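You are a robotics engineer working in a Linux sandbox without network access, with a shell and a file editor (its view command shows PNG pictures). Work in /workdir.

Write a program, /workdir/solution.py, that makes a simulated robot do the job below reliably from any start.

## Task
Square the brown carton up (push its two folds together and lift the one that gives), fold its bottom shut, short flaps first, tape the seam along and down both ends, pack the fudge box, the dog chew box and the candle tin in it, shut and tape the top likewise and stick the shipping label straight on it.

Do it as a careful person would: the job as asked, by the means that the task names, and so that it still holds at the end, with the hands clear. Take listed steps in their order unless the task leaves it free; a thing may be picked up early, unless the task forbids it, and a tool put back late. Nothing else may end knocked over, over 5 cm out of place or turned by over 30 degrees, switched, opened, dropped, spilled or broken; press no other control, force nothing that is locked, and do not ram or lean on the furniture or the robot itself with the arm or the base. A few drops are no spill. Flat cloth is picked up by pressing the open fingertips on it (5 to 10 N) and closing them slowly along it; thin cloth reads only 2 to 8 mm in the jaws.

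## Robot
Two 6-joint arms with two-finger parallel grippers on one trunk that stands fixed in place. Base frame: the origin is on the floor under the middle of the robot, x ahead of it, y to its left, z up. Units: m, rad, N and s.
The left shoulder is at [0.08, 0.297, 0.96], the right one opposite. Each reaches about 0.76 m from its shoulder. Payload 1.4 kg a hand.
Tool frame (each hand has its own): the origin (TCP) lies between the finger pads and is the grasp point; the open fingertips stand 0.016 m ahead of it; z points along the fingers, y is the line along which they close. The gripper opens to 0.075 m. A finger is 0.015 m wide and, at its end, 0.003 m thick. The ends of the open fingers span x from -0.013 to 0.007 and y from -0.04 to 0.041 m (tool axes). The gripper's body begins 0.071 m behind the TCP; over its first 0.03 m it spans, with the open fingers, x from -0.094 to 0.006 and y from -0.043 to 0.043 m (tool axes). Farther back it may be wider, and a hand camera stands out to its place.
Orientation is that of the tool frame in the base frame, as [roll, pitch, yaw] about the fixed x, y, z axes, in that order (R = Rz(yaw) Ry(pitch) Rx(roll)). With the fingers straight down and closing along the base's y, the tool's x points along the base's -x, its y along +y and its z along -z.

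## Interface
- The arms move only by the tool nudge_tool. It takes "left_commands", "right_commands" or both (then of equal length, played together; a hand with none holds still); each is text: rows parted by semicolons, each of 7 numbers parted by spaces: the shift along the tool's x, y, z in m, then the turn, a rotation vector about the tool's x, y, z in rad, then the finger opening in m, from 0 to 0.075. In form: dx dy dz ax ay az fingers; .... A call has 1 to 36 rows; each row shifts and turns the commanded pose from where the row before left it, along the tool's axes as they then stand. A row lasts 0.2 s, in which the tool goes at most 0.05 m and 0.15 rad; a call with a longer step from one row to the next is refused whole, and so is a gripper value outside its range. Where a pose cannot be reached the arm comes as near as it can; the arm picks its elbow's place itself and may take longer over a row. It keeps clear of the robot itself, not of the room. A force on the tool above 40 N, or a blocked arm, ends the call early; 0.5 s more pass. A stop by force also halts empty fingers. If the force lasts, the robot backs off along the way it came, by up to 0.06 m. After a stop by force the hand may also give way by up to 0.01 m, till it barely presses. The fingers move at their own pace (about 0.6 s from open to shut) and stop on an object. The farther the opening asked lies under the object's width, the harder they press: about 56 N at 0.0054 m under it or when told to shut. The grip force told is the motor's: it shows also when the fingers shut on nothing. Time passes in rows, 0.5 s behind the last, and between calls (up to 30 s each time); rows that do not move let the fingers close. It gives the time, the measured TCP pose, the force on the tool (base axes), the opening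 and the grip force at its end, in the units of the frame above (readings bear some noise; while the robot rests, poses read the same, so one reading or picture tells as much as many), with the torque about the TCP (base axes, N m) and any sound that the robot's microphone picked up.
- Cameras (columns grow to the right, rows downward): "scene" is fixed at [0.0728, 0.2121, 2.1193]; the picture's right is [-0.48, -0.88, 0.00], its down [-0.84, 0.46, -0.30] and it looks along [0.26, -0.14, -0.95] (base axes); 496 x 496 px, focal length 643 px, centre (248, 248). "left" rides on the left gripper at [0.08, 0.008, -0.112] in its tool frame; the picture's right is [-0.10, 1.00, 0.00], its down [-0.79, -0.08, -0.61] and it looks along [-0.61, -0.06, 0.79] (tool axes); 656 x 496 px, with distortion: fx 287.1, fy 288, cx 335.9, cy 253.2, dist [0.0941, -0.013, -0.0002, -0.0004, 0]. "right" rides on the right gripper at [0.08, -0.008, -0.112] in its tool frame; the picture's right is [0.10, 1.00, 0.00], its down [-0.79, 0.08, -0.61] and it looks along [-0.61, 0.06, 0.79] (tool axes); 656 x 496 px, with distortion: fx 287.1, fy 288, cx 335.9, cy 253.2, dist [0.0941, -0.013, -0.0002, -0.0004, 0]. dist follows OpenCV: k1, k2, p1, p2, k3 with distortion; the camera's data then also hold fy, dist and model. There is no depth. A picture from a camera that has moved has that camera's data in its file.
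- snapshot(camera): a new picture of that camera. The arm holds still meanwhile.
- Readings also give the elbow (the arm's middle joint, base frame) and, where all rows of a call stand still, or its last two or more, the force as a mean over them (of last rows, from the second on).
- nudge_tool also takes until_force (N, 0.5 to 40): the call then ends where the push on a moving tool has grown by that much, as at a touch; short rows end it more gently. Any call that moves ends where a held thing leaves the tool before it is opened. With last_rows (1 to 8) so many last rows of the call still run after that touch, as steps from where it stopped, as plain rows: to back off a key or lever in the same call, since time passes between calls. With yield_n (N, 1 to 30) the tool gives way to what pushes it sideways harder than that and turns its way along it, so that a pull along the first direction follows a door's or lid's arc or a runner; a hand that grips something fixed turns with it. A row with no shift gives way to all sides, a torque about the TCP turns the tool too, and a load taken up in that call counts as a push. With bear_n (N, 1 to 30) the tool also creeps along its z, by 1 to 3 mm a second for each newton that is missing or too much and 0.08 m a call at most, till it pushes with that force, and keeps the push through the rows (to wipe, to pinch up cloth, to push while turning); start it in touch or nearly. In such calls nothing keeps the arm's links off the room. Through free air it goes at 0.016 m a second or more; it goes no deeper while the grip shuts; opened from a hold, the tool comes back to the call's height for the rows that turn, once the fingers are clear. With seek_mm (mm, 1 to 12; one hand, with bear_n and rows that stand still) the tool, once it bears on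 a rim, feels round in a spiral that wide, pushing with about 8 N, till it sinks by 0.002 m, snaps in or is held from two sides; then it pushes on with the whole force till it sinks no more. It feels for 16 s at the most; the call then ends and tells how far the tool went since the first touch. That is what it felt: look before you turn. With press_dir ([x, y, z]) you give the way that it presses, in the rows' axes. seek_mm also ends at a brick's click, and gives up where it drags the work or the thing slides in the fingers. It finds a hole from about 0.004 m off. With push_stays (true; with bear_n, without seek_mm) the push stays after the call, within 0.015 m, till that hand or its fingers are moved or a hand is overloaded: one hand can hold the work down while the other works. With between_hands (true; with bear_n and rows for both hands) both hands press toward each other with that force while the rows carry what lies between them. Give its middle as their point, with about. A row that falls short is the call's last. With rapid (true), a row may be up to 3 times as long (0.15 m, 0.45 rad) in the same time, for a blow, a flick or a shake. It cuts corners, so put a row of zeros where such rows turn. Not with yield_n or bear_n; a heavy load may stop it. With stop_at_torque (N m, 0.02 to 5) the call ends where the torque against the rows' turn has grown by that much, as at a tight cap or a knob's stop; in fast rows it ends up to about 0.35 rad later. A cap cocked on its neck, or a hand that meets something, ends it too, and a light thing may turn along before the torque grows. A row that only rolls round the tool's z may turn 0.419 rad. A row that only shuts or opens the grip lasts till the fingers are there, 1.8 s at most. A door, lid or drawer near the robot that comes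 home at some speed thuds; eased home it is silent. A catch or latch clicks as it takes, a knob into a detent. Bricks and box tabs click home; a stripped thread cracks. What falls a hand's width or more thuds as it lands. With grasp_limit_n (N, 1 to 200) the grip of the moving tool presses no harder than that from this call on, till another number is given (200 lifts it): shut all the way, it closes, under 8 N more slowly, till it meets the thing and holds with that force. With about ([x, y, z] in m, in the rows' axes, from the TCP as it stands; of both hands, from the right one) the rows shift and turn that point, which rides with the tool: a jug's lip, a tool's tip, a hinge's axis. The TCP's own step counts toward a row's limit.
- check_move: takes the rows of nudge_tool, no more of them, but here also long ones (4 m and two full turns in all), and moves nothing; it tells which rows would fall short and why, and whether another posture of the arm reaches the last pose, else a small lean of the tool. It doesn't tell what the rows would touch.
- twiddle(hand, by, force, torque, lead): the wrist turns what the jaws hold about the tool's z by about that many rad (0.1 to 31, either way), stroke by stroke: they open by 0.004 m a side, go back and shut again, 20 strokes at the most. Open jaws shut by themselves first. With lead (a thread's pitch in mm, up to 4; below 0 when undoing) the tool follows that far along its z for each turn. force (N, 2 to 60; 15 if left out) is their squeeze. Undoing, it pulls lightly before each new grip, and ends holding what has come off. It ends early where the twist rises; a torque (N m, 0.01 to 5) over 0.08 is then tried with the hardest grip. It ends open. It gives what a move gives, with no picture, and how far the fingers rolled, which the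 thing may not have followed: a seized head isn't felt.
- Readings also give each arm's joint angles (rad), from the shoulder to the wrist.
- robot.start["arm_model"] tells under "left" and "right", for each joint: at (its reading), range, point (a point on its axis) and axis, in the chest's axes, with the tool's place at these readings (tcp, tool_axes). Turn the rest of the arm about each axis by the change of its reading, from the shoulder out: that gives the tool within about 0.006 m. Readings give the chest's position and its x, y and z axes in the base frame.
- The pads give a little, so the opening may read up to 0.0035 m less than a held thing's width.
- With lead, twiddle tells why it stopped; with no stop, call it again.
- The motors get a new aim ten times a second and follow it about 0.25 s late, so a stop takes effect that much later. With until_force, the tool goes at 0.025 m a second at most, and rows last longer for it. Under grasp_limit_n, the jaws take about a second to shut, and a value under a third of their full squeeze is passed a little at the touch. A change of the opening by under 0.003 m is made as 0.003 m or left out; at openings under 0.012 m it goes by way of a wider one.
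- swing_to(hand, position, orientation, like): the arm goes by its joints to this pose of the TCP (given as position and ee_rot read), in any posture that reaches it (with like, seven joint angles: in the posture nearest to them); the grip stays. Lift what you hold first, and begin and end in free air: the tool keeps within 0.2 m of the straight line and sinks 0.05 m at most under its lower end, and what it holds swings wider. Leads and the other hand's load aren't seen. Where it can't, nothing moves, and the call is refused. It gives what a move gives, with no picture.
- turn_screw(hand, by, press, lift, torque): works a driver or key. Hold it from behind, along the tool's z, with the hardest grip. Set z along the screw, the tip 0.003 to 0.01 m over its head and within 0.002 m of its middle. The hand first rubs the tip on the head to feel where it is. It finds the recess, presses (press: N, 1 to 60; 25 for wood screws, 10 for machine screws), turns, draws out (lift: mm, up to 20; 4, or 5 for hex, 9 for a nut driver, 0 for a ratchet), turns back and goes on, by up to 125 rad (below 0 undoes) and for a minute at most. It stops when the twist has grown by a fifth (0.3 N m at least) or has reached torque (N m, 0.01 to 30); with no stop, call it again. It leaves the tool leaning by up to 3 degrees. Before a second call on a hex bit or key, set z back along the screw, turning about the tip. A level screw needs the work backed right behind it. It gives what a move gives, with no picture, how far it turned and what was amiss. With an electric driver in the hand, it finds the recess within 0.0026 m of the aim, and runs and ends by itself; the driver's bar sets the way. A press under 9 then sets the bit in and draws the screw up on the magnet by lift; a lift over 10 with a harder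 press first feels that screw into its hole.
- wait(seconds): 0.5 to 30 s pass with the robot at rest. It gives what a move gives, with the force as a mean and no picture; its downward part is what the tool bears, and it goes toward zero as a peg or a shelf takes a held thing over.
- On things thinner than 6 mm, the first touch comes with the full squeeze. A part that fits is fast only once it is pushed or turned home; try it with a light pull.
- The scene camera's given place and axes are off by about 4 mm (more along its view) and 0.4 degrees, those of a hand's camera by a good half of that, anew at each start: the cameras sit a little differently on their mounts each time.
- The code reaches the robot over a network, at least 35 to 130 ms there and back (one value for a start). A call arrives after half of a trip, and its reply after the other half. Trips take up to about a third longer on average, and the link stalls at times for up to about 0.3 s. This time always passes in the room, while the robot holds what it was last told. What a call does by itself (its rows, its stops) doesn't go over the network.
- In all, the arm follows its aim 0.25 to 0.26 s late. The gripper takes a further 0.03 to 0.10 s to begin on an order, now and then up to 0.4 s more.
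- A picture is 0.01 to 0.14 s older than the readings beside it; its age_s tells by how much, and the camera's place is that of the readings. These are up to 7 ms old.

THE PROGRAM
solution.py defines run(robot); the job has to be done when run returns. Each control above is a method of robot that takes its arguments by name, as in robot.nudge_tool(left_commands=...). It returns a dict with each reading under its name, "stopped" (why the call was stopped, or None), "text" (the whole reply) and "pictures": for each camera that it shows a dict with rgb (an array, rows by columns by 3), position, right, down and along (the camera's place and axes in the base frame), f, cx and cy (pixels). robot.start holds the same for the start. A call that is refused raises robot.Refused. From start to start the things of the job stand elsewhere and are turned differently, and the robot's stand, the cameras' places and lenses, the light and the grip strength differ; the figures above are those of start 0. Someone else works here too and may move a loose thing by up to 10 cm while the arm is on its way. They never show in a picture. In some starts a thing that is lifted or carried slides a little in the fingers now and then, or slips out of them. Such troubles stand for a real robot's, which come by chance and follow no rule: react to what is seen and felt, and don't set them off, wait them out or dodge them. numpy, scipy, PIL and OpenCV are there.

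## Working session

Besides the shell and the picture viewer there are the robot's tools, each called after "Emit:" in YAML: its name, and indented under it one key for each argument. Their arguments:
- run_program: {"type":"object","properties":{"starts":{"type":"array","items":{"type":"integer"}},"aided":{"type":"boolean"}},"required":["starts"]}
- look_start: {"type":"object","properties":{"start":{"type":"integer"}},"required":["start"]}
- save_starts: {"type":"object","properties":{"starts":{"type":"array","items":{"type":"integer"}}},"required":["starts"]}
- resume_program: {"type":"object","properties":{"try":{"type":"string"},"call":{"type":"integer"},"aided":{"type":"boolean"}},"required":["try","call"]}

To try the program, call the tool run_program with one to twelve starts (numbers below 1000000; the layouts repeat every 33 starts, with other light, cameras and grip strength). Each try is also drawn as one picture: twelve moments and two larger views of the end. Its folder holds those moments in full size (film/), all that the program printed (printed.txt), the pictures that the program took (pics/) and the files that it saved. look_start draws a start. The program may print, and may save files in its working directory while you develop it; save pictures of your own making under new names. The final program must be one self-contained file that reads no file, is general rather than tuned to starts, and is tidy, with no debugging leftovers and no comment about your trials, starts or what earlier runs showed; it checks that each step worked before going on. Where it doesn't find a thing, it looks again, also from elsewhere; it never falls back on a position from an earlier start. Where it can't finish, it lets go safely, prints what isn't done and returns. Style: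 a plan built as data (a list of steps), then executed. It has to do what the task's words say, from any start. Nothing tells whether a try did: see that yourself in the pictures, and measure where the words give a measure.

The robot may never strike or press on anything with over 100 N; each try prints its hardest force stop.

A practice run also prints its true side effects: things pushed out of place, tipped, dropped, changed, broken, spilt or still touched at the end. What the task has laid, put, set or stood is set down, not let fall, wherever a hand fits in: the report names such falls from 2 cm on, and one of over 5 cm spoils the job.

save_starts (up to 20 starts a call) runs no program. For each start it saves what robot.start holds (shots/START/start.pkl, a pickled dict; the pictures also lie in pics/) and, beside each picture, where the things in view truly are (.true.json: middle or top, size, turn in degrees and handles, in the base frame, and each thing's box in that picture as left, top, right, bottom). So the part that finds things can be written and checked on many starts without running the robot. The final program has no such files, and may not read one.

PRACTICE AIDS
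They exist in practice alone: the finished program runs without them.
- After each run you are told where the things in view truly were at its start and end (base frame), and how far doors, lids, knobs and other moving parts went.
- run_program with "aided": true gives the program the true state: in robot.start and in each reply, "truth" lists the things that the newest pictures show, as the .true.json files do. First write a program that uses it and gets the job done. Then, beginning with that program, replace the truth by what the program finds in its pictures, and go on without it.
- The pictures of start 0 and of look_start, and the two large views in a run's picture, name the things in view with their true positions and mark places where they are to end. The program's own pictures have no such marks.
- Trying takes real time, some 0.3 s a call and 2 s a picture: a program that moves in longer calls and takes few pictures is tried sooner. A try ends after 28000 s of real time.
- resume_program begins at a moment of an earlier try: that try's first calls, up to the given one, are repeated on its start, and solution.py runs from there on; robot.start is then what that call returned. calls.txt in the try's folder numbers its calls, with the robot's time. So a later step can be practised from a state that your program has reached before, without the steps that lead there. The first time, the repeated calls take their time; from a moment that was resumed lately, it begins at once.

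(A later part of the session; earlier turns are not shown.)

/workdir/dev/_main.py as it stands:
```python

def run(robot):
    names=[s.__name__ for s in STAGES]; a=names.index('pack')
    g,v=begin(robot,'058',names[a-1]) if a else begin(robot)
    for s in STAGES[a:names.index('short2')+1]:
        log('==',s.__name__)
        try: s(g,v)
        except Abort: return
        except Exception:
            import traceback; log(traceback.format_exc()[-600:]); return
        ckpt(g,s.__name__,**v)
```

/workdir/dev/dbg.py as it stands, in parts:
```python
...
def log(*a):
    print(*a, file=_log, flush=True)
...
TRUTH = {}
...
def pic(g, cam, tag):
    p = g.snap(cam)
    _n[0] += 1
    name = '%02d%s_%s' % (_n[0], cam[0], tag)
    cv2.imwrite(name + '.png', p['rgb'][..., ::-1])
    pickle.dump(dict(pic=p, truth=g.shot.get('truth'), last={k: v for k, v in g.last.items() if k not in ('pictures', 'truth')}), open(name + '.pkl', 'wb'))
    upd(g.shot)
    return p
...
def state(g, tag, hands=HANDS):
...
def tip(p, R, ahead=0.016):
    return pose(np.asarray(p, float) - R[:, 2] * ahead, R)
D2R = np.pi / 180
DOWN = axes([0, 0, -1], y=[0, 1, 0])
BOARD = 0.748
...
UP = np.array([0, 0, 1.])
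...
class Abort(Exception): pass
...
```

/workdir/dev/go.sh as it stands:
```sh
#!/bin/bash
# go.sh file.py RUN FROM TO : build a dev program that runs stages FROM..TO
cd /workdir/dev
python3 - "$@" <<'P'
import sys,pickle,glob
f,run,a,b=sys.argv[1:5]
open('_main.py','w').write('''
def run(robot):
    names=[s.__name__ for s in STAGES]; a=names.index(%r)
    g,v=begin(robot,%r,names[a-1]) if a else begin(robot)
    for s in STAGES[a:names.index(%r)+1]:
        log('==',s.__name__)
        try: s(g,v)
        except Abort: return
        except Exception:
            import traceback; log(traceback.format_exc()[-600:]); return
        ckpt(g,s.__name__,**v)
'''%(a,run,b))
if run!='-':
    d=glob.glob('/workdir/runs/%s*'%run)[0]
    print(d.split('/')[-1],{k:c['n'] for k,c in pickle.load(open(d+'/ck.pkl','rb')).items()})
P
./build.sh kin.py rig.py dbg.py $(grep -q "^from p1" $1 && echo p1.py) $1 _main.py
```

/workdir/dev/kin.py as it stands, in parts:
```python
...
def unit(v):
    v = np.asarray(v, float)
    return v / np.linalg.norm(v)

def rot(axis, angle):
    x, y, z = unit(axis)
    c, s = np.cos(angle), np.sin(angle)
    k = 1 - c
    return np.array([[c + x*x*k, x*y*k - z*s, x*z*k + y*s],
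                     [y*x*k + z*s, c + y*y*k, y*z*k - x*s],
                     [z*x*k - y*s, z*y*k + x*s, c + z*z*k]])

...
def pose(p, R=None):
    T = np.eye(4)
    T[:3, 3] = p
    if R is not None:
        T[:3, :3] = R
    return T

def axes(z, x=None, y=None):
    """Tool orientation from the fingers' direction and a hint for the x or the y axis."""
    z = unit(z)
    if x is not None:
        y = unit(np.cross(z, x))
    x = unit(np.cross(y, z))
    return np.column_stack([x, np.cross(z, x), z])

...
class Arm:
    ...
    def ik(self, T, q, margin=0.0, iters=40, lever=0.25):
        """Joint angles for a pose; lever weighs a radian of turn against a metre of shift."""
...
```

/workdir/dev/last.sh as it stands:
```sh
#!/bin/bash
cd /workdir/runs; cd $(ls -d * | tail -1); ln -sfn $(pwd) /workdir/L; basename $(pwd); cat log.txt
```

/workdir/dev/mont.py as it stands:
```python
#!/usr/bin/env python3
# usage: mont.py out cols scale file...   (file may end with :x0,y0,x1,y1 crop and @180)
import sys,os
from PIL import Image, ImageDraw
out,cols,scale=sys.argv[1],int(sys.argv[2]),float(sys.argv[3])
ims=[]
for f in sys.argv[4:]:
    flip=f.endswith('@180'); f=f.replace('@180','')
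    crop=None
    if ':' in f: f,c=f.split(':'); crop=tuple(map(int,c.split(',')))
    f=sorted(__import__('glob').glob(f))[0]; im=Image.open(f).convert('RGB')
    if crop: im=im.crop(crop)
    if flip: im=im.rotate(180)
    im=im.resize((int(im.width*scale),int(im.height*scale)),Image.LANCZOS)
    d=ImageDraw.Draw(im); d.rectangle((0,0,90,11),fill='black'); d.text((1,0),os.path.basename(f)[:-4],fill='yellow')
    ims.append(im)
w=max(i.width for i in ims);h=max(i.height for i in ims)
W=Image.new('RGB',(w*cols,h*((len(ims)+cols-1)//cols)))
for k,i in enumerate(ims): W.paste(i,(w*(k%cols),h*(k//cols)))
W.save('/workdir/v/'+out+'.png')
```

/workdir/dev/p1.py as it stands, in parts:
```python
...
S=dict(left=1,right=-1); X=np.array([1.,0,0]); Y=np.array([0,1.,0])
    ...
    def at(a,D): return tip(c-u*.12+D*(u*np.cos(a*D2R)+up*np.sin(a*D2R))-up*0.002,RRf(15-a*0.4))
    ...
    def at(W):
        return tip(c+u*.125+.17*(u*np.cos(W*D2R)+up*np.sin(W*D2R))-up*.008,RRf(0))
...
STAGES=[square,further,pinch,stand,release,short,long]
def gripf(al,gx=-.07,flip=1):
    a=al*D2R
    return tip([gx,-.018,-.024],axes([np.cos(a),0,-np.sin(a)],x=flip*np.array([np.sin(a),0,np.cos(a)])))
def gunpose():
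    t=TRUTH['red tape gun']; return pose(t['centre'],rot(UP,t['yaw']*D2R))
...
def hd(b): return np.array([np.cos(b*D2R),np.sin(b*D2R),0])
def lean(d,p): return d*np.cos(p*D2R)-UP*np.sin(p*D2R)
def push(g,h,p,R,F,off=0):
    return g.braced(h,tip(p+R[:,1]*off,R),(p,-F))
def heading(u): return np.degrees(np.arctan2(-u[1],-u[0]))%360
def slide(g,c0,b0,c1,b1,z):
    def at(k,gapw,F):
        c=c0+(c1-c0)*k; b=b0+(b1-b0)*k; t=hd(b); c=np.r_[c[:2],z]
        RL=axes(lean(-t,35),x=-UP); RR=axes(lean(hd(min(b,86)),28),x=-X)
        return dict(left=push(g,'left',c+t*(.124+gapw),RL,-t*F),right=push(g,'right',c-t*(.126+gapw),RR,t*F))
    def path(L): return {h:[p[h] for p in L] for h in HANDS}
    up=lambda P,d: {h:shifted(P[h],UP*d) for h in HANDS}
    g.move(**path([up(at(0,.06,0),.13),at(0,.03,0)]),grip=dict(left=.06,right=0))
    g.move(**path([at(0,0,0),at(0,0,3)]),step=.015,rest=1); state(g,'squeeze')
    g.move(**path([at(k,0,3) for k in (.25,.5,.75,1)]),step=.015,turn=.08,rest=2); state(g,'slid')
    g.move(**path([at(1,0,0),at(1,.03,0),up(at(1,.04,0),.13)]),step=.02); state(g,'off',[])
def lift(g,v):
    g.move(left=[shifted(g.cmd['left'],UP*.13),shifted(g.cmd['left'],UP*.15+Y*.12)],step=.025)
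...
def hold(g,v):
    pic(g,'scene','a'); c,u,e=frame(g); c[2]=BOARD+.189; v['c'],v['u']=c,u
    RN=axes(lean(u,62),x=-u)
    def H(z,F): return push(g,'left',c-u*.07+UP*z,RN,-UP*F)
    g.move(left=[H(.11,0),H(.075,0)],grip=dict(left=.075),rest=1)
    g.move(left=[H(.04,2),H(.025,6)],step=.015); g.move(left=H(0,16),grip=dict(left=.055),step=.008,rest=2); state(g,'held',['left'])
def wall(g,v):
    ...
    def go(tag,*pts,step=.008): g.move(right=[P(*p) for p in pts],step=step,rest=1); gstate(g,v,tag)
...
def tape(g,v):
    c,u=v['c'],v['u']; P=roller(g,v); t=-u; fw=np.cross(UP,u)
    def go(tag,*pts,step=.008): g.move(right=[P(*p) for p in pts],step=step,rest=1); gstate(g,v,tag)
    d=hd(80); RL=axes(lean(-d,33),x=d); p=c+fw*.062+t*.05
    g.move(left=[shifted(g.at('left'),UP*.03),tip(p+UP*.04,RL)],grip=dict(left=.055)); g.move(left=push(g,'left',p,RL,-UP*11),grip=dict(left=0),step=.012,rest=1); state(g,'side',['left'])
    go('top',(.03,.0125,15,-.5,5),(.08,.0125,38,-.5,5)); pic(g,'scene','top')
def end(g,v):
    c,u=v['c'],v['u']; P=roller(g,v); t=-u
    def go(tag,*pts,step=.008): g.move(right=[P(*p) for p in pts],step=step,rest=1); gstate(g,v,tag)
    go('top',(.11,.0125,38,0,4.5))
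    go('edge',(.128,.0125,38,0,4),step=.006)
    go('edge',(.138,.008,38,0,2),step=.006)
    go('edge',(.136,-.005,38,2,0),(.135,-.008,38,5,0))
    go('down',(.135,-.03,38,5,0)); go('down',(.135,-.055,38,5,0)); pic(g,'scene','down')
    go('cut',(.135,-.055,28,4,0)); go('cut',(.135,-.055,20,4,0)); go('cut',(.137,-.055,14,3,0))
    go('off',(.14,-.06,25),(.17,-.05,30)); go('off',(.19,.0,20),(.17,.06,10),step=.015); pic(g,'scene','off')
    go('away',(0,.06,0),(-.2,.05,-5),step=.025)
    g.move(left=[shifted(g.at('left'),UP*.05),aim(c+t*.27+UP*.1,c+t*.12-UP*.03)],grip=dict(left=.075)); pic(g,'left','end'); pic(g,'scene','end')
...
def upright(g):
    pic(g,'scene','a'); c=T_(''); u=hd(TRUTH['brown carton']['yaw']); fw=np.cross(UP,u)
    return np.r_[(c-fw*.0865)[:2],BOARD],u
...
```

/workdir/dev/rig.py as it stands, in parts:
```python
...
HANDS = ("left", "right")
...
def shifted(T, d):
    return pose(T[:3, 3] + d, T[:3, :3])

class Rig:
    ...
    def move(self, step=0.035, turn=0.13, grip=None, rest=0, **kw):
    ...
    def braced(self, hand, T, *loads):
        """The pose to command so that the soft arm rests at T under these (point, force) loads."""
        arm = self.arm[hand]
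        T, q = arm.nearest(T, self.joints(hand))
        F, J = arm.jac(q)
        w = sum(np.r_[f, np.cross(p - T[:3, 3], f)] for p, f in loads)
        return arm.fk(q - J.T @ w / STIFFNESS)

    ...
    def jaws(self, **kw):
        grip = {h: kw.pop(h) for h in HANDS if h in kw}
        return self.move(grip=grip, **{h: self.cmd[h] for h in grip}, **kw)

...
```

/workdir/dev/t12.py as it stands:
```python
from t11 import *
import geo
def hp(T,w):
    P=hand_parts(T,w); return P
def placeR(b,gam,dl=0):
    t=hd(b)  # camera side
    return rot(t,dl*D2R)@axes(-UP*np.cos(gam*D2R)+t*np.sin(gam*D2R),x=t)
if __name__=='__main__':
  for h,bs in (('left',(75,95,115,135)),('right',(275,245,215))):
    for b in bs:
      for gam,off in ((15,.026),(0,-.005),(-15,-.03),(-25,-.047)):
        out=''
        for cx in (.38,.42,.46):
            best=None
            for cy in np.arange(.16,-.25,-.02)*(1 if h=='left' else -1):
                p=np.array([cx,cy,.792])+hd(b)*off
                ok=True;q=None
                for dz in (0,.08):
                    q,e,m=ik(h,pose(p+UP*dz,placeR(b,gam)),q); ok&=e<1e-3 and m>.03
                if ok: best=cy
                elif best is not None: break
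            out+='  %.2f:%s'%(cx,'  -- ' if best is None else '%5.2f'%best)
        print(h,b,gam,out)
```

View /workdir/v/a.png

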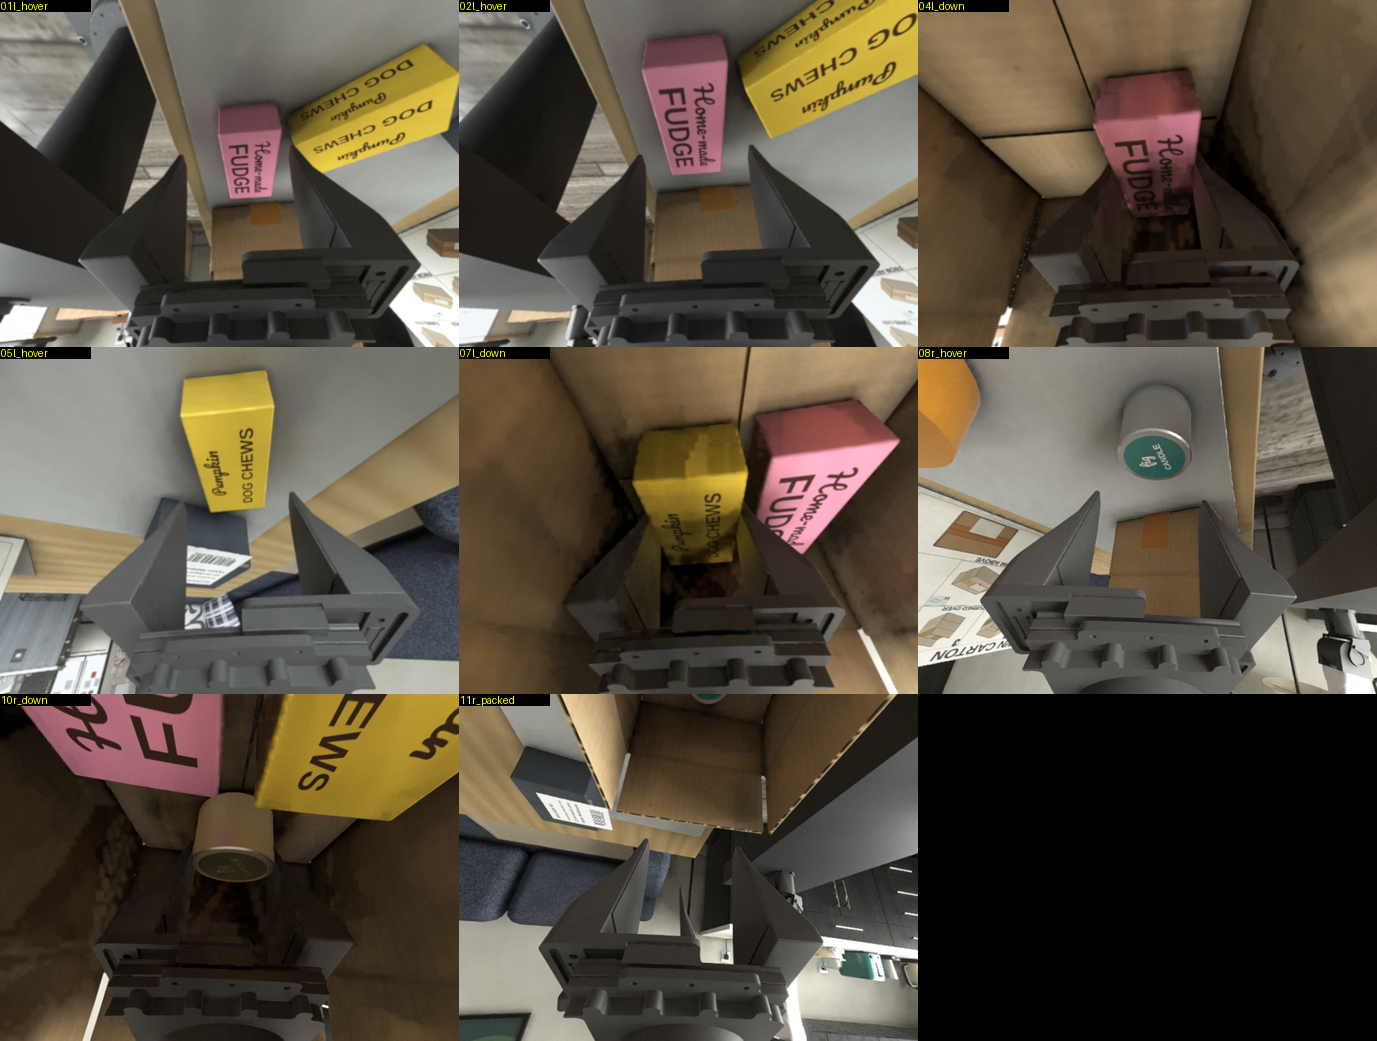

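```bash
cd /workdir/dev
cat > t14.py <<'E'
from t12 import *
def fm(th,o): t=th*D2R; return UP*np.cos(t)-o*np.sin(t), o*np.cos(t)+UP*np.sin(t)
def side(h,c,b,o,th,p,cam,d,r):
    t=hd(b); e=t*(1 if h=='left' else -1); fw=np.cross(UP,-t); f,m=fm(th,fw*o)
    R=axes(-e*np.cos(p*D2R)-f*np.sin(p*D2R),x=f*cam)
    return tip(c+fw*o*.087+e*(.12-d)+f*r,R)
def mm(h,Ts):
    q=None; ms=[]
    for T in Ts:
        q,e,m=ik(h,T,q); ms.append(-e/.25*57 if e>1e-3 else np.degrees(m))
    return min(ms)
if __name__=='__main__':
  for top in (.853,.935):
   for cx,cy in ((.39,-.10),(.41,-.05),(.45,.0),(.45,-.08),(.49,-.08)):
    for b in (92,100,108):
        c=np.array([cx,cy,top])
        deep=max((mm('left',[side('left',c,b,-1,th,p,-1,.045,0) for th in (0,20,42)]),p) for p in (22,))
        near=max((mm('left',[side('left',c,b,-1,th,p,-1,.033,.06) for th in (18,50,82)]),p) for p in (-15,-5,5,15))
        far=max((mm('right',[side('right',c,b,1,th,p,1,.033,.06) for th in (5,40,82)]),p) for p in (20,28,36,45))
        print(top,cx,cy,b,'deep %d/%d near %d/%d far %d/%d'%(*deep,*near,*far))
E
python3 t14.py
```

```text
0.853 0.39 -0.1 92 deep 20/22 near 6/15 far 9/28
0.853 0.39 -0.1 100 deep 26/22 near 8/15 far 11/36
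0.853 0.39 -0.1 108 deep 24/22 near 0/15 far 2/45
0.853 0.41 -0.05 92 deep 15/22 near 5/5 far 10/20
0.853 0.41 -0.05 100 deep 22/22 near 7/15 far 12/28
0.853 0.41 -0.05 108 deep 19/22 near 1/15 far 1/45
0.853 0.45 0.0 92 deep 14/22 near 0/5 far 13/20
0.853 0.45 0.0 100 deep 15/22 near 4/5 far 14/36
0.853 0.45 0.0 108 deep 22/22 near 7/15 far -15/28
0.853 0.45 -0.08 92 deep 16/22 near 10/5 far 15/28
0.853 0.45 -0.08 100 deep 23/22 near 9/15 far 1/45
0.853 0.45 -0.08 108 deep 31/22 near 9/15 far -10/45
0.853 0.49 -0.08 92 deep 15/22 near 9/5 far 8/45
0.853 0.49 -0.08 100 deep 21/22 near 12/5 far -14/28
0.853 0.49 -0.08 108 deep 30/22 near 17/15 far -19/36
0.935 0.39 -0.1 92 deep 20/22 near 15/5 far 11/45
0.935 0.39 -0.1 100 deep 29/22 near 15/15 far 0/45
0.935 0.39 -0.1 108 deep 31/22 near 15/15 far -5/45
0.935 0.41 -0.05 92 deep 15/22 near 7/5 far 19/28
0.935 0.41 -0.05 100 deep 22/22 near 11/5 far 1/45
0.935 0.41 -0.05 108 deep 27/22 near 16/15 far -4/45
0.935 0.45 0.0 92 deep 14/22 near 0/5 far 23/28
0.935 0.45 0.0 100 deep 15/22 near 8/5 far -1/28
0.935 0.45 0.0 108 deep 22/22 near 11/5 far -11/28
0.935 0.45 -0.08 92 deep 16/22 near 10/5 far 3/36
0.935 0.45 -0.08 100 deep 23/22 near 18/5 far -4/45
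0.935 0.45 -0.08 108 deep 33/22 near 19/15 far -10/45
0.935 0.49 -0.08 92 deep 15/22 near 11/-5 far -3/36
0.935 0.49 -0.08 100 deep 21/22 near 18/5 far -15/36
0.935 0.49 -0.08 108 deep 30/22 near 18/5 far -21/45
```

```bash
cd /workdir/dev; cat >> p1.py <<'E'
def worst(g,h,Ts):
    a=g.arm[h]; q=np.array([.2,.8,1.7,.3,1.57,0]); out=9
    for T in Ts:
        q,e=a.ik(T,q,iters=80); out=min(out,min((q-a.lo).min(),(a.hi-q).min())-e*100)
    return out
def longs(g,c,u):
    t=-u; fw=np.cross(UP,u)
    def side(h,o,th,p,cam,d,r):
        e=t*S[h]; f,m=fm(th,fw*o)
        return tip(c+fw*o*.087+e*(.12-d)+f*r,axes(-e*np.cos(p*D2R)-f*np.sin(p*D2R),x=f*cam))
    pn=max((-15,-5,5,15,25),key=lambda p:worst(g,'left',[side('left',-1,th,p,-1,.033,.06) for th in (18,50,82)]))
    pf=max((20,28,36,45),key=lambda p:worst(g,'right',[side('right',1,th,p,1,.033,.06) for th in (3,40,82)])); log(pn,pf)
    def D(th,r,F=0,d=.045): T=side('left',-1,th,22,-1,d,r); return g.braced('left',T,(T[:3,3]+T[:3,2]*.016,UP*F))
    def N(th,d=.033): return side('left',-1,th,pn,-1,d,.06)
    def P(th,d=.033): return side('right',1,th,pf,1,d,.06)
    RH=axes(lean(t,48),x=-t)
    def H(z,s=.06): return tip(c-t*s+fw*.04+UP*z,RH)
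    g.move(left=[shifted(D(0,.05,0,-.04),UP*.1),D(0,.05,0,-.04),D(0,.04,0,.035)],right=[H(.15,.09),H(.08,.07),H(.045,.065)],grip=dict(left=.04,right=0),rest=1); state(g,'pre')
    g.move(left=D(0,-.004,5),right=H(-.025),grip=dict(left=.015),step=.012,rest=1); state(g,'pressed'); pic(g,'left','pressed')
    g.jaws(left=0); state(g,'pinched',['left'])
    g.move(left=[D(th,-.004,3) for th in (15,30,48)],turn=.08,rest=1); state(g,'near',['left']); pic(g,'scene','near')
    g.move(right=[H(.05,.08),shifted(H(.09,.17),fw*.03),shifted(P(3,-.04),UP*.02),P(3)],grip=dict(right=.045),rest=1)
    g.jaws(right=0)
    g.move(right=[shifted(P(th),-UP*.008) for th in (12,28,46,64,86)],turn=.09); state(g,'far',['right'])
    g.move(left=D(25,.005),grip=dict(left=.02),turn=.1); g.move(left=[D(20,.03,0,.02),N(18)],grip=dict(left=.04),step=.02,rest=1); state(g,'again',['left'])
    g.jaws(left=0)
    g.move(left=[shifted(N(th),-UP*.006) for th in (28,46,64,86)],turn=.09,rest=1); state(g,'both'); pic(g,'scene','both')
    g.move(left=N(50),right=P(50),grip=dict(left=.012,right=.012),turn=.1)
    g.move(left=[N(46,-.03),shifted(N(30,-.06),UP*.08)],right=[P(46,-.03),shifted(P(30,-.06),UP*.08)],grip=dict(left=.02,right=.02)); state(g,'free',[])
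def long2(g,v):
    c,u=upright(g); c[2]=BOARD+.104; longs(g,c,u)
def turn2(g,v):
    c,u=upright(g); slide(g,c,heading(u),np.array([.44,-.10,0]),145,BOARD+.06,8)
STAGES+=[long2,turn2]
E
python3 - <<'E'
s=open('/workdir/dev/p1.py').read()
s=s.replace("def slide(g,c0,b0,c1,b1,z):","def slide(g,c0,b0,c1,b1,z,F=3):").replace("at(0,0,3)]","at(0,0,F)]").replace("[at(k,0,3) for","[at(k,0,F) for")
open('/workdir/dev/p1.py','w').write(s)
E
./go.sh p1.py 060 long2 turn2
```

```text
060_start11 {'pack': 164, 'short2': 169}
built
```

Emit:
resume_program:
  try: "060_start11"
  call: 169
  aided: true

```text
start 11: the program ran to its end; ended at 427 s after 22 calls; force stops 0; side effects: none; picture: runs/061_start11/film.png
truly, at the start (base frame, m): brown carton middle [0.425, -0.005, 0.75], turned -90.0 degrees; fudge box middle [0.31, 0.24, 0.766], turned -86.0 degrees; brown carton inside top [0.38, -0.005, 0.836], turned -90.0 degrees; dog chew box middle [0.418, 0.236, 0.768], turned -146.0 degrees; candle tin middle [0.315, -0.355, 0.768], turned -90.0 degrees; shipping label middle [0.545, 0.26, 0.823], turned -90.0 degrees; brown carton left bottom flap middle [0.335, 0.03, 0.757], turned to 0.0 degrees (shut 90.0, open 0.0); brown carton back bottom flap middle [0.331, -0.175, 0.76], turned to 0.0 degrees (shut 90.0, open 0.0); brown carton front bottom flap middle [0.331, -0.005, 0.75], turned to 0.0 degrees (shut 90.0, open 0.0); brown carton left wall middle [0.425, 0.03, 0.757], turned to 2.0 degrees (shut 90.0, open 0.0); label feeder middle [0.571, 0.26, 0.785], turned -90.0 degrees; brown carton right bottom flap middle [0.335, -0.21, 0.753], turned to -0.0 degrees (shut 90.0, open 0.0); brown carton back wall middle [0.425, -0.175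, 0.76], turned to 178.0 degrees (shut 90.0, open 0.0); brown carton left top flap middle [0.515, 0.03, 0.757], turned to 0.0 degrees (shut 90.0, open 0.0); grey packing board middle [0.45, -0.09, 0.744], turned -90.0 degrees; brown carton right wall middle [0.425, -0.21, 0.753], turned to 2.0 degrees (shut 90.0, open 0.0)
truly, at the end (base frame, m): brown carton middle [0.448, -0.135, 0.8], turned -62.0 degrees; shipping label middle [0.545, 0.26, 0.823], turned -90.0 degrees; brown carton left top flap middle [0.333, -0.105, 0.86], turned to 73.3 degrees (shut 90.0, open 0.0); brown carton front top flap middle [0.449, -0.134, 0.894], turned to -1.1 degrees (shut 90.0, open 0.0); brown carton left wall middle [0.313, -0.068, 0.801], turned to 90.4 degrees (shut 90.0, open 0.0); brown carton right top flap middle [0.411, -0.248, 0.866], turned to 65.4 degrees (shut 90.0, open 0.0); brown carton right wall middle [0.429, -0.283, 0.801], turned to 90.4 degrees (shut 90.0, open 0.0); brown carton back top flap middle [0.299, -0.213, 0.895], turned to 6.5 degrees (shut 90.0, open 0.0); carton leaflet middle [0.789, -0.159, 0.873], turned -94.0 degrees; grey packing board middle [0.45, -0.091, 0.744], turned -90.0 degrees; brown carton back wall middle [0.294, -0.216, 0.802], turned to 89.6 degrees (shut 90.0, open 0.0); red tape gun middle [0.436, -0.497, 0.777], turned 45.0 degrees; label feeder middle [0.571, 0.26, 0.785], turned -90.0 degrees
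truly, parts that move: brown carton left bottom flap turns from 90 (shut) to 0 (open) degrees: 0 at the start, 0 to 89.9 on the way, 89.7 at the end; brown carton back bottom flap turns from 90 (shut) to 0 (open) degrees: 0 at the start, 0 to 89.6 on the way, 89.6 at the end; brown carton front bottom flap turns from 90 (shut) to 0 (open) degrees: 0 at the start, 0 to 0 on the way, 0 at the end; brown carton left wall turns from 90 (shut) to 0 (open) degrees: 2 at the start, 2 to 91.1 on the way, 90.4 at the end; brown carton right bottom flap turns from 90 (shut) to 0 (open) degrees: -0 at the start, -0 to -0 on the way, -0 at the end; brown carton back wall turns from 90 (shut) to 0 (open) degrees: 178 at the start, 88.8 to 178 on the way, 89.6 at the end; brown carton left top flap turns from 90 (shut) to 0 (open) degrees: 0 at the start, 0 to 114.3 on the way, 73.3 at the end; brown carton right wall turns from 90 (shut) to 0 (open) degrees: 2 at the start, 2 to 91.1 on the way, 90.4 at the end
```

```bash
/workdir/dev/last.sh; cd /workdir; rm v/a.png; python3 dev/mont.py a 4 .75 $(ls L/0*_*.png | tail -n +2)
```

```text
061_start11
resumed 380.2 380.2 0,0,0,0,0,0
== long2
15 28
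pre t383 C[454,-58,800 y-82 t90] G[436,-497,777 y45 t0] L[545,260,823 y-90 t0] Do[347,-124,776 y98 t0] lb=90 bt=0 ft=0 lt=59 rt=60 W=90 |l 269,19,898 e1,2,0 r0,0,0 F-1,1,1 w40.0 |r 420,-137,912 e1,2,3 r1,0,0 F0,0,0 w0.0
pressed t385 ft=-1 lt=103 rt=106 |l 272,7,854 e10,-11,20 r-4,-4,-1 F1,0,4 w15.0 |r 420,-130,847 e2,5,8 r1,-1,0 F0,0,3 w0.0
pinched t386 C[456,-57,802 y-82 t90] |l 269,7,853 e8,-11,19 r-4,-4,-2 F0,0,3 w3.0
near t389 C[497,-76,810 y-81 t82] bt=16 lt=104 rt=114 |l 314,-4,876 e43,-14,32 r-6,-23,0 F-5,4,13 w6.7
far t402 C[485,-82,800 y-85 t90] bt=30 lt=97 rt=83 W=91 |r 398,-166,869 e-4,1,20 r1,-1,3 F-4,-2,13 w0.0
again t406 C[484,-78,802 y-84 t90] bt=9 lt=83 rt=73 |l 287,25,908 e0,3,-5 r0,0,0 F-1,0,0 w39.8
both t410 C[528,-107,800 y-97 t89] bt=11 lt=79 rt=74 W=90 |l 368,33,897 e37,5,46 r-7,-35,-1 F-4,9,26 w24.3 |r 420,-172,869 e18,-4,21 r0,-3,-2 F2,-3,12 w0.0
free t414 C[442,-51,800 y-99 t90] bt=7 lt=74 rt=66
CKPT long2 call 186
== turn2
squeeze t419 C[441,-50,800 y-98 t90] |l 376,98,817 e8,24,-15 r6,0,3 F5,9,0 w60.0 |r 334,-172,814 e1,-8,-12 r-3,0,-2 F-1,-9,0 w0.0
slid t424 C[447,-134,800 y-62 t90] bt=6 lt=73 rt=65 |l 343,-15,828 e-6,23,-20 r5,2,1 F-2,6,0 w60.0 |r 526,-172,816 e3,-7,2 r0,-1,-1 F-5,-2,2 w0.0
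  lean right 575,-209,946 0mm 3deg
off t427 C[448,-135,800 y-62 t90]
CKPT turn2 call 191
```

View /workdir/v/a.png

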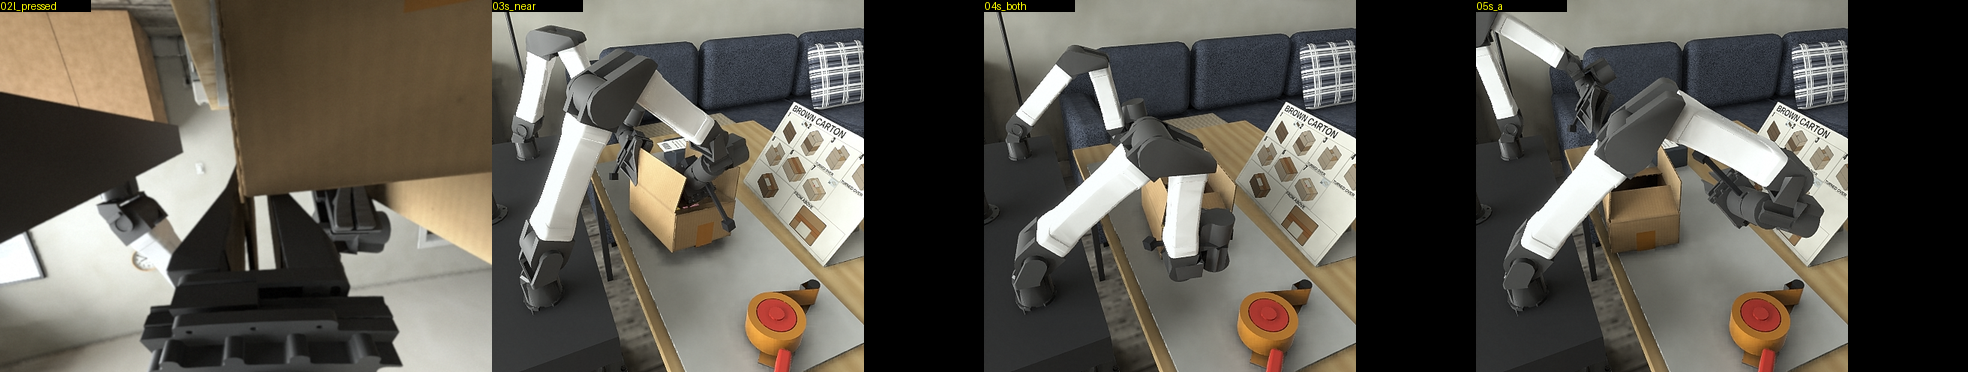

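```bash
cd /workdir/dev; python3 - <<'E'
s=open('p1.py').read()
s=s.replace("def D(th,r,F=0,d=.045): T=side('left',-1,th,22,-1,d,r)","def D(th,r,F=0,d=.036): T=side('left',-1,th,36,-1,d,r)")
s=s.replace("D(0,.04,0,.035)]","D(0,.04,0,.03)]").replace("left=D(0,-.004,5),right=H(-.025)","left=D(0,.002,3.5),right=H(-.012)")
s=s.replace("g.move(left=[D(th,-.004,3) for th in (15,30,48)],turn=.08,rest=1); state(g,'near',['left']); pic(g,'scene','near')","""g.move(left=[D(th,.002,3) for th in (15,28)],turn=.08,rest=1); state(g,'near',['left'])
    g.move(left=[D(th,.002,3) for th in (40,50)],turn=.08,rest=1); state(g,'near',['left']); pic(g,'scene','near'); pic(g,'left','near')
    if max(TRUTH['brown carton %s top flap'%n]['now'] for n in ('back','front'))<30: raise Abort()""")
open('p1.py','w').write(s)
E
./go.sh p1.py 060 long2 turn2
```

```text
060_start11 {'pack': 164, 'short2': 169}
built
```

Emit:
resume_program:
  try: "060_start11"
  call: 169
  aided: true

```text
start 11: the program ran to its end; ended at 427 s after 24 calls; force stops 0; side effects: none; picture: runs/062_start11/film.png
truly, at the start (base frame, m): brown carton middle [0.425, -0.005, 0.75], turned -90.0 degrees; fudge box middle [0.31, 0.24, 0.766], turned -86.0 degrees; brown carton inside top [0.38, -0.005, 0.836], turned -90.0 degrees; dog chew box middle [0.418, 0.236, 0.768], turned -146.0 degrees; candle tin middle [0.315, -0.355, 0.768], turned -90.0 degrees; shipping label middle [0.545, 0.26, 0.823], turned -90.0 degrees; brown carton left bottom flap middle [0.335, 0.03, 0.757], turned to 0.0 degrees (shut 90.0, open 0.0); brown carton back bottom flap middle [0.331, -0.175, 0.76], turned to 0.0 degrees (shut 90.0, open 0.0); brown carton front bottom flap middle [0.331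, -0.005, 0.75], turned to 0.0 degrees (shut 90.0, open 0.0); brown carton left wall middle [0.425, 0.03, 0.757], turned to 2.0 degrees (shut 90.0, open 0.0); label feeder middle [0.571, 0.26, 0.785], turned -90.0 degrees; brown carton right bottom flap middle [0.335, -0.21, 0.753], turned to -0.0 degrees (shut 90.0, open 0.0); brown carton back wall middle [0.425, -0.175, 0.76], turned to 178.0 degrees (shut 90.0, open 0.0); brown carton left top flap middle [0.515, 0.03, 0.757], turned to 0.0 degrees (shut 90.0, open 0.0); grey packing board middle [0.45, -0.09, 0.744], turned -90.0 degrees; brown carton right wall middle [0.425, -0.21, 0.753], turned to 2.0 degrees (shut 90.0, open 0.0)
truly, at the end (base frame, m): brown carton middle [0.444, -0.092, 0.8], turned -41.0 degrees; shipping label middle [0.545, 0.26, 0.823], turned -90.0 degrees; brown carton left top flap middle [0.329, -0.107, 0.849], turned to 87.1 degrees (shut 90.0, open 0.0); brown carton right top flap middle [0.448, -0.21, 0.85], turned to 86.4 degrees (shut 90.0, open 0.0); brown carton left wall middle [0.296, -0.079, 0.8], turned to 89.6 degrees (shut 90.0, open 0.0); brown carton right wall middle [0.481, -0.238, 0.8], turned to 89.6 degrees (shut 90.0, open 0.0); brown carton front top flap middle [0.425, -0.115, 0.882], turned to 43.6 degrees (shut 90.0, open 0.0); brown carton left bottom flap middle [0.329, -0.107, 0.753], turned to 89.7 degrees (shut 90.0, open 0.0); brown carton back top flap middle [0.348, -0.206, 0.887], turned to 33.7 degrees (shut 90.0, open 0.0); carton leaflet middle [0.789, -0.159, 0.873], turned -94.0 degrees; grey packing board middle [0.45, -0.091, 0.744], turned -90.0 degrees; brown carton back wall middle [0.332, -0.225, 0.801], turned to 90.4 degrees (shut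 90.0, open 0.0); red tape gun middle [0.436, -0.497, 0.777], turned 45.0 degrees; label feeder middle [0.571, 0.26, 0.785], turned -90.0 degrees
truly, parts that move: brown carton left bottom flap turns from 90 (shut) to 0 (open) degrees: 0 at the start, 0 to 89.8 on the way, 89.7 at the end; brown carton back bottom flap turns from 90 (shut) to 0 (open) degrees: 0 at the start, 0 to 0 on the way, 0 at the end; brown carton front bottom flap turns from 90 (shut) to 0 (open) degrees: 0 at the start, 0 to 0 on the way, 0 at the end; brown carton left wall turns from 90 (shut) to 0 (open) degrees: 2 at the start, 2 to 90 on the way, 89.6 at the end; brown carton right bottom flap turns from 90 (shut) to 0 (open) degrees: -0 at the start, -0 to -0 on the way, -0 at the end; brown carton back wall turns from 90 (shut) to 0 (open) degrees: 178 at the start, 90 to 178 on the way, 90.4 at the end; brown carton left top flap turns from 90 (shut) to 0 (open) degrees: 0 at the start, 0 to 95.1 on the way, 87.1 at the end; brown carton right wall turns from 90 (shut) to 0 (open) degrees: 2 at the start, 2 to 90 on the way, 89.6 at the end
```

```bash
/workdir/dev/last.sh; cd /workdir; rm v/a.png; python3 dev/mont.py a 3 .75 $(ls L/0*_*.png | tail -n +2)
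```

```text
062_start11
resumed 380.2 380.2 0,0,0,0,0,0
== long2
15 28
pre t383 C[454,-58,800 y-82 t90] G[436,-497,777 y45 t0] bt=0 ft=0 lt=59 rt=60 W=90 |l 268,22,901 e0,2,0 r0,0,0 F-1,1,0 w40.0 |r 420,-137,912 e1,2,3 r1,-1,0 F-2,-1,0 w0.0
pressed t385 lt=91 rt=94 |l 272,12,867 e9,-12,17 r-4,-3,-1 F0,1,4 w15.0 |r 420,-131,860 e2,4,8 r1,-1,0 F0,0,3 w0.0
pinched t386 C[457,-57,802 y-82 t90] lt=88 rt=95 |l 269,11,865 e6,-12,15 r-4,-2,-2 F0,0,4 w3.0
near t388 C[459,-58,800 y-82 t90] bt=25 lt=90 rt=94 |l 278,12,867 e5,-8,15 r-4,-4,-2 F-3,3,6 w3.5
near t390 bt=48 lt=93 |l 283,13,866 e5,-7,18 r-5,-2,-1 F-3,2,6 w4.3
far t403 C[455,-61,802 y-83 t91] L[545,260,823 y-90 t0] lb=90 ft=39 rt=88 W=89 |r 426,-165,898 e25,2,50 r7,17,-1 F7,3,32 w21.5
again t407 C[459,-61,802 y-85 t90] bt=20 ft=79 lt=89 rt=89 |l 290,22,913 e2,0,0 r0,0,0 F0,-2,1 w39.5
both t411 C[465,-65,800 y-87 t90] bt=66 W=90 |l 332,32,872 e1,4,22 r-5,-19,-5 F-6,5,16 w4.7 |r 411,-166,862 e9,1,13 r3,6,-1 F-1,0,14 w3.0
free t415 bt=34 ft=44 lt=87 rt=86
CKPT long2 call 188
== turn2
squeeze t420 C[465,-65,800 y-86 t90] |l 368,67,818 e1,23,-17 r4,2,4 F-1,7,0 w59.7 |r 387,-206,812 e8,-14,-14 r-4,-2,-1 F2,-8,0 w0.0
slid t424 C[444,-92,800 y-41 t90] |l 324,-12,810 e-25,25,-37 r8,6,-3 F-6,6,1 w59.7 |r 540,-179,813 e17,-14,-2 r-2,-5,-1 F-2,-3,1 w0.0
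  lean right 575,-209,946 0mm 3deg
off t427
CKPT turn2 call 193
```

View /workdir/v/a.png

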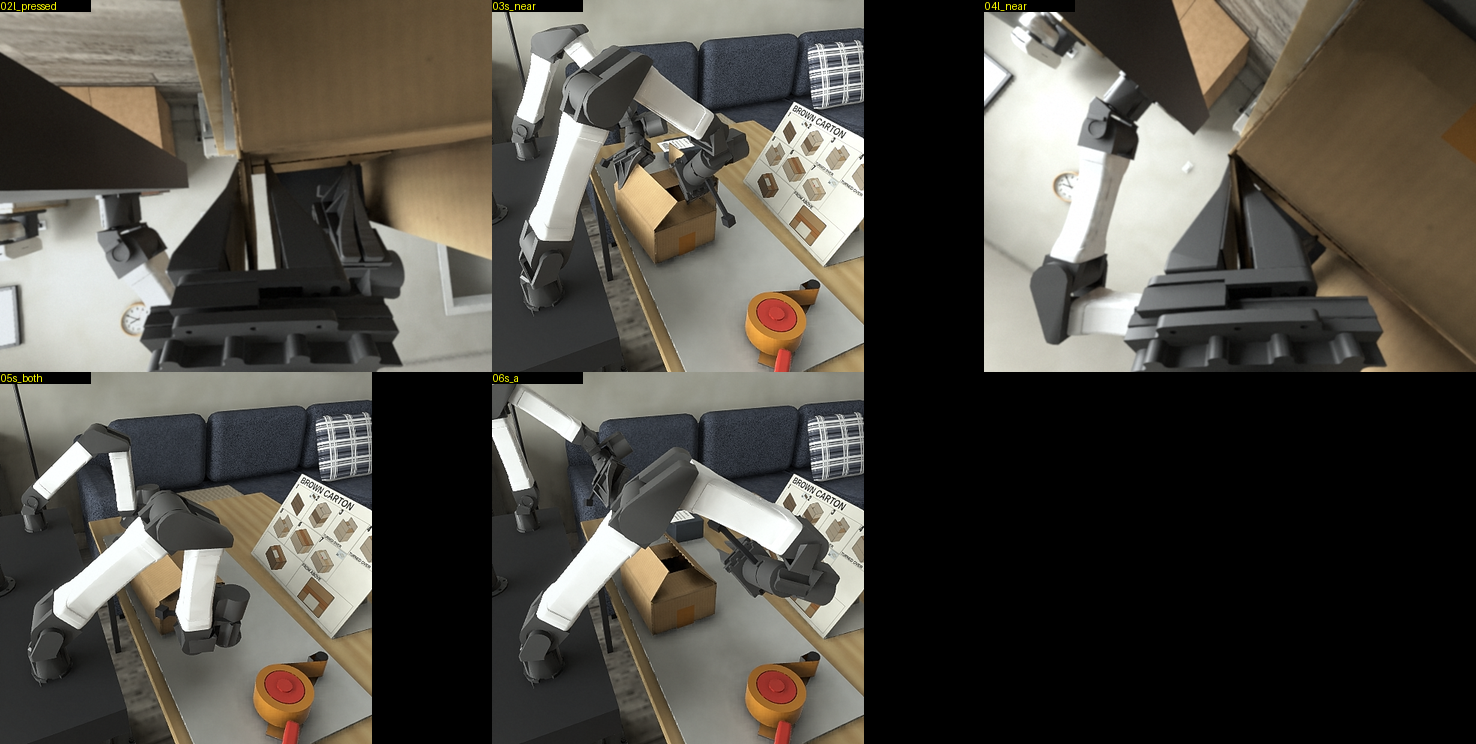

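```bash
cd /workdir/dev; python3 - <<'E'
s=open('p1.py').read()
a=s.index("def slide("); b=s.index("def lift(")
s=s[:a]+'''def slide(g,c0,b0,c1,b1,z,F=2.5):
    def at(k,gapw,F):
        c=c0+(c1-c0)*k; b=b0+(b1-b0)*k; t=hd(b); fw=np.cross(t,UP); c=np.r_[c[:2],z]; out={}
        for h in HANDS:
            e1,e2=-t*S[h],-fw*S[h]; K=c-e1*.1225-e2*.0875; dg=unit(c-K)
            d=hd(max(b-215,-102) if h=='left' else min(b-35,92)); y=np.cross(UP,d)
            p=K+.03*(abs(y@e1)*e1+abs(y@e2)*e2)-dg*gapw-d*.005
            out[h]=push(g,h,p,axes(lean(d,46),x=-UP),dg*F)
        return out
    def path(L): return {h:[p[h] for p in L] for h in HANDS}
    up=lambda P,d: {h:shifted(P[h],UP*d) for h in HANDS}
    g.move(**path([up(at(0,.07,0),.13),at(0,.045,0)]),grip=dict(left=.06,right=.06))
    g.move(**path([at(0,0,0),at(0,0,F)]),step=.015,rest=1); state(g,'squeeze')
    g.move(**path([at(k,0,F) for k in (.25,.5,.75,1)]),step=.015,turn=.08,rest=2); state(g,'slid')
    g.move(**path([at(1,0,0),at(1,.04,0),up(at(1,.05,0),.13)]),step=.02); state(g,'off',[])
'''+s[b:]
a=s.index("    g.move(left=[D(th,.002,3) for th in (15,28)]"); b=s.index("def long2(")
s=s[:a]+'''    g.move(left=[D(th,.002,3) for th in (15,30,46)],turn=.08,rest=1); state(g,'near',['left'])
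    g.move(right=[H(.05,.08),shifted(H(.09,.17),fw*.03),shifted(P(3,-.04),UP*.02),P(3)],grip=dict(right=.045),rest=1)
    g.jaws(right=0)
    g.move(right=[shifted(P(th),-UP*.008) for th in (12,22,34,48,64,84)],left=[D(th,.002,3) for th in (46,45,39,32,28,26)],turn=.09); state(g,'far')
    g.move(left=D(22,.005),right=P(62),grip=dict(left=.02),turn=.1); g.move(left=[D(20,.03,0,.02),N(18)],right=[P(54),P(50)],grip=dict(left=.04),step=.02,rest=1); state(g,'again',['left'])
    g.jaws(left=0)
    g.move(left=[shifted(N(th),-UP*.006) for th in (28,46,64,84)],turn=.09,rest=1); state(g,'both')
    g.move(left=N(50),right=P(48),grip=dict(left=.012,right=.012),turn=.1)
    g.move(left=[N(46,-.03),shifted(N(30,-.06),UP*.08)],right=[P(46,-.03),shifted(P(30,-.06),UP*.08)],grip=dict(left=.02,right=.02)); state(g,'free',[])
'''+s[b:]
s=s.replace("return side('left',-1,th,pn,-1,d,.06)","return side('left',-1,th,pn,-1,d,.056)").replace("(-15,-5,5,15,25)","(-15,-5,5,15)")
s=s.replace("np.array([.44,-.10,0]),145,BOARD+.06,8)","np.array([.44,-.10,0]),145,BOARD+.072,6)")
s=s.replace("; pic(g,'left','pressed')","")
s+='''def gun2(g,v):
    g.move(right=pose([.36,-.44,.97],DOWN),grip=dict(right=.055)); pic(g,'scene','look')
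    G=gunpose(); H=gripf(78,-.055,1)
    mid=[pose(g.cmd['right'][:3,3],rot(UP,a*D2R)@g.cmd['right'][:3,:3]) for a in (-60,-120)]
    g.move(right=mid+[shifted(G@H,UP*.1)]); g.move(right=G@H,step=.015)
    g.jaws(right=0); state(g,'grip',['right'])
    G=gunpose(); v['Hm']=np.linalg.inv(G)@g.at('right')
    g.move(right=shifted(g.cmd['right'],UP*.15),step=.02)
    Gu=pose([.44,-.40,1.04],rot(UP,.5)@np.column_stack([[0,0,-1],[0,-1,0],[-1,0,0]]))
    g.move(right=Gu@v['Hm'],turn=.1,rest=3); state(g,'upright',[])
def hold2(g,v):
    c,u=upright(g); c[2]=BOARD+.1065; v['c'],v['u']=c,u; press(g,c,u)
def wall2(g,v): wall(g,v)
def tape2(g,v): tape(g,v)
def end2(g,v): end(g,v)
STAGES+=[gun2,hold2,wall2,tape2,end2]
'''
s=s.replace("v['c'],v['u']=c,u\n    RN=axes(lean(u,62)","v['c'],v['u']=c,u; press(g,c,u)\ndef press(g,c,u):\n    RN=axes(lean(u,62)")
a=s.index("    go('top',(.11,.0125,38,0,4.5))"); b=s.index("    go('away'")
s=s[:a]+'''    go('top',(.11,.0125,42,0,4.5),(.128,.0125,44,0,4),(.138,.008,46,0,2),step=.007)
    go('edge',(.136,-.005,48,2,0),(.135,-.008,48,5,0))
    go('down',(.135,-.035,48,5,0)); go('down',(.135,-.06,48,5,0))
    go('cut',(.135,-.06,38,4,0)); go('cut',(.135,-.06,28,4,0))
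    go('off',(.14,-.06,30),(.17,-.04,30),(.19,.0,20),(.17,.06,10),step=.015)
'''+s[b:]
open('p1.py','w').write(s)
E
./go.sh p1.py 060 long2 end2
```

```text
060_start11 {'pack': 164, 'short2': 169}
built
```

Emit:
resume_program:
  try: "060_start11"
  call: 169
  aided: true

```text
start 11: the program ran to its end; ended at 507 s after 53 calls; force stops 0; side effects: parcel gun is still touched; picture: runs/063_start11/film.png
truly, at the start (base frame, m): brown carton middle [0.425, -0.005, 0.75], turned -90.0 degrees; fudge box middle [0.31, 0.24, 0.766], turned -86.0 degrees; brown carton inside top [0.38, -0.005, 0.836], turned -90.0 degrees; dog chew box middle [0.418, 0.236, 0.768], turned -146.0 degrees; candle tin middle [0.315, -0.355, 0.768], turned -90.0 degrees; shipping label middle [0.545, 0.26, 0.823], turned -90.0 degrees; brown carton left bottom flap middle [0.335, 0.03, 0.757], turned to 0.0 degrees (shut 90.0, open 0.0); brown carton back bottom flap middle [0.331, -0.175, 0.76], turned to 0.0 degrees (shut 90.0, open 0.0); brown carton front bottom flap middle [0.331, -0.005, 0.75], turned to 0.0 degrees (shut 90.0, open 0.0); brown carton left wall middle [0.425, 0.03, 0.757], turned to 2.0 degrees (shut 90.0, open 0.0); label feeder middle [0.571, 0.26, 0.785], turned -90.0 degrees; brown carton right bottom flap middle [0.335, -0.21, 0.753], turned to -0.0 degrees (shut 90.0, open 0.0); brown carton back wall middle [0.425, -0.175, 0.76], turned to 178.0 degrees (shut 90.0, open 0.0); brown carton left top flap middle [0.515, 0.03, 0.757], turned to 0.0 degrees (shut 90.0, open 0.0); grey packing board middle [0.45, -0.09, 0.744], turned -90.0 degrees; brown carton right wall middle [0.425, -0.21, 0.753], turned to 2.0 degrees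 (shut 90.0, open 0.0)
truly, at the end (base frame, m): brown carton middle [0.482, -0.029, 0.8], turned -33.0 degrees; shipping label middle [0.545, 0.26, 0.823], turned -90.0 degrees; red tape gun middle [0.641, -0.245, 1.045], turned 140.0 degrees; brown carton left top flap middle [0.368, -0.058, 0.847], turned to 89.9 degrees (shut 90.0, open 0.0); brown carton left wall middle [0.332, -0.035, 0.8], turned to 90.0 degrees (shut 90.0, open 0.0); brown carton front top flap middle [0.458, -0.065, 0.852], turned to 88.3 degrees (shut 90.0, open 0.0); brown carton back top flap middle [0.41, -0.138, 0.851], turned to 90.2 degrees (shut 90.0, open 0.0); brown carton back wall middle [0.386, -0.174, 0.8], turned to 90.0 degrees (shut 90.0, open 0.0); grey packing board middle [0.45, -0.091, 0.744], turned -90.0 degrees; brown carton right top flap middle [0.5, -0.145, 0.847], turned to 89.9 degrees (shut 90.0, open 0.0); brown carton right wall middle [0.536, -0.168, 0.8], turned to 90.0 degrees (shut 90.0, open 0.0); carton leaflet middle [0.789, -0.159, 0.873], turned -94.0 degrees; label feeder middle [0.571, 0.26, 0.785], turned -90.0 degrees
truly, parts that move: brown carton left bottom flap turns from 90 (shut) to 0 (open) degrees: 0 at the start, 0 to 89.8 on the way, 89.8 at the end; brown carton back bottom flap turns from 90 (shut) to 0 (open) degrees: 0 at the start, 0 to 0 on the way, 0 at the end; brown carton front bottom flap turns from 90 (shut) to 0 (open) degrees: 0 at the start, 0 to 0 on the way, 0 at the end; brown carton left wall turns from 90 (shut) to 0 (open) degrees: 2 at the start, 2 to 90 on the way, 90 at the end; brown carton right bottom flap turns from 90 (shut) to 0 (open) degrees: -0 at the start, -0 to -0 on the way, -0 at the end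; brown carton back wall turns from 90 (shut) to 0 (open) degrees: 178 at the start, 90 to 178 on the way, 90 at the end; brown carton left top flap turns from 90 (shut) to 0 (open) degrees: 0 at the start, 0 to 92.6 on the way, 89.9 at the end; brown carton right wall turns from 90 (shut) to 0 (open) degrees: 2 at the start, 2 to 90 on the way, 90 at the end
```

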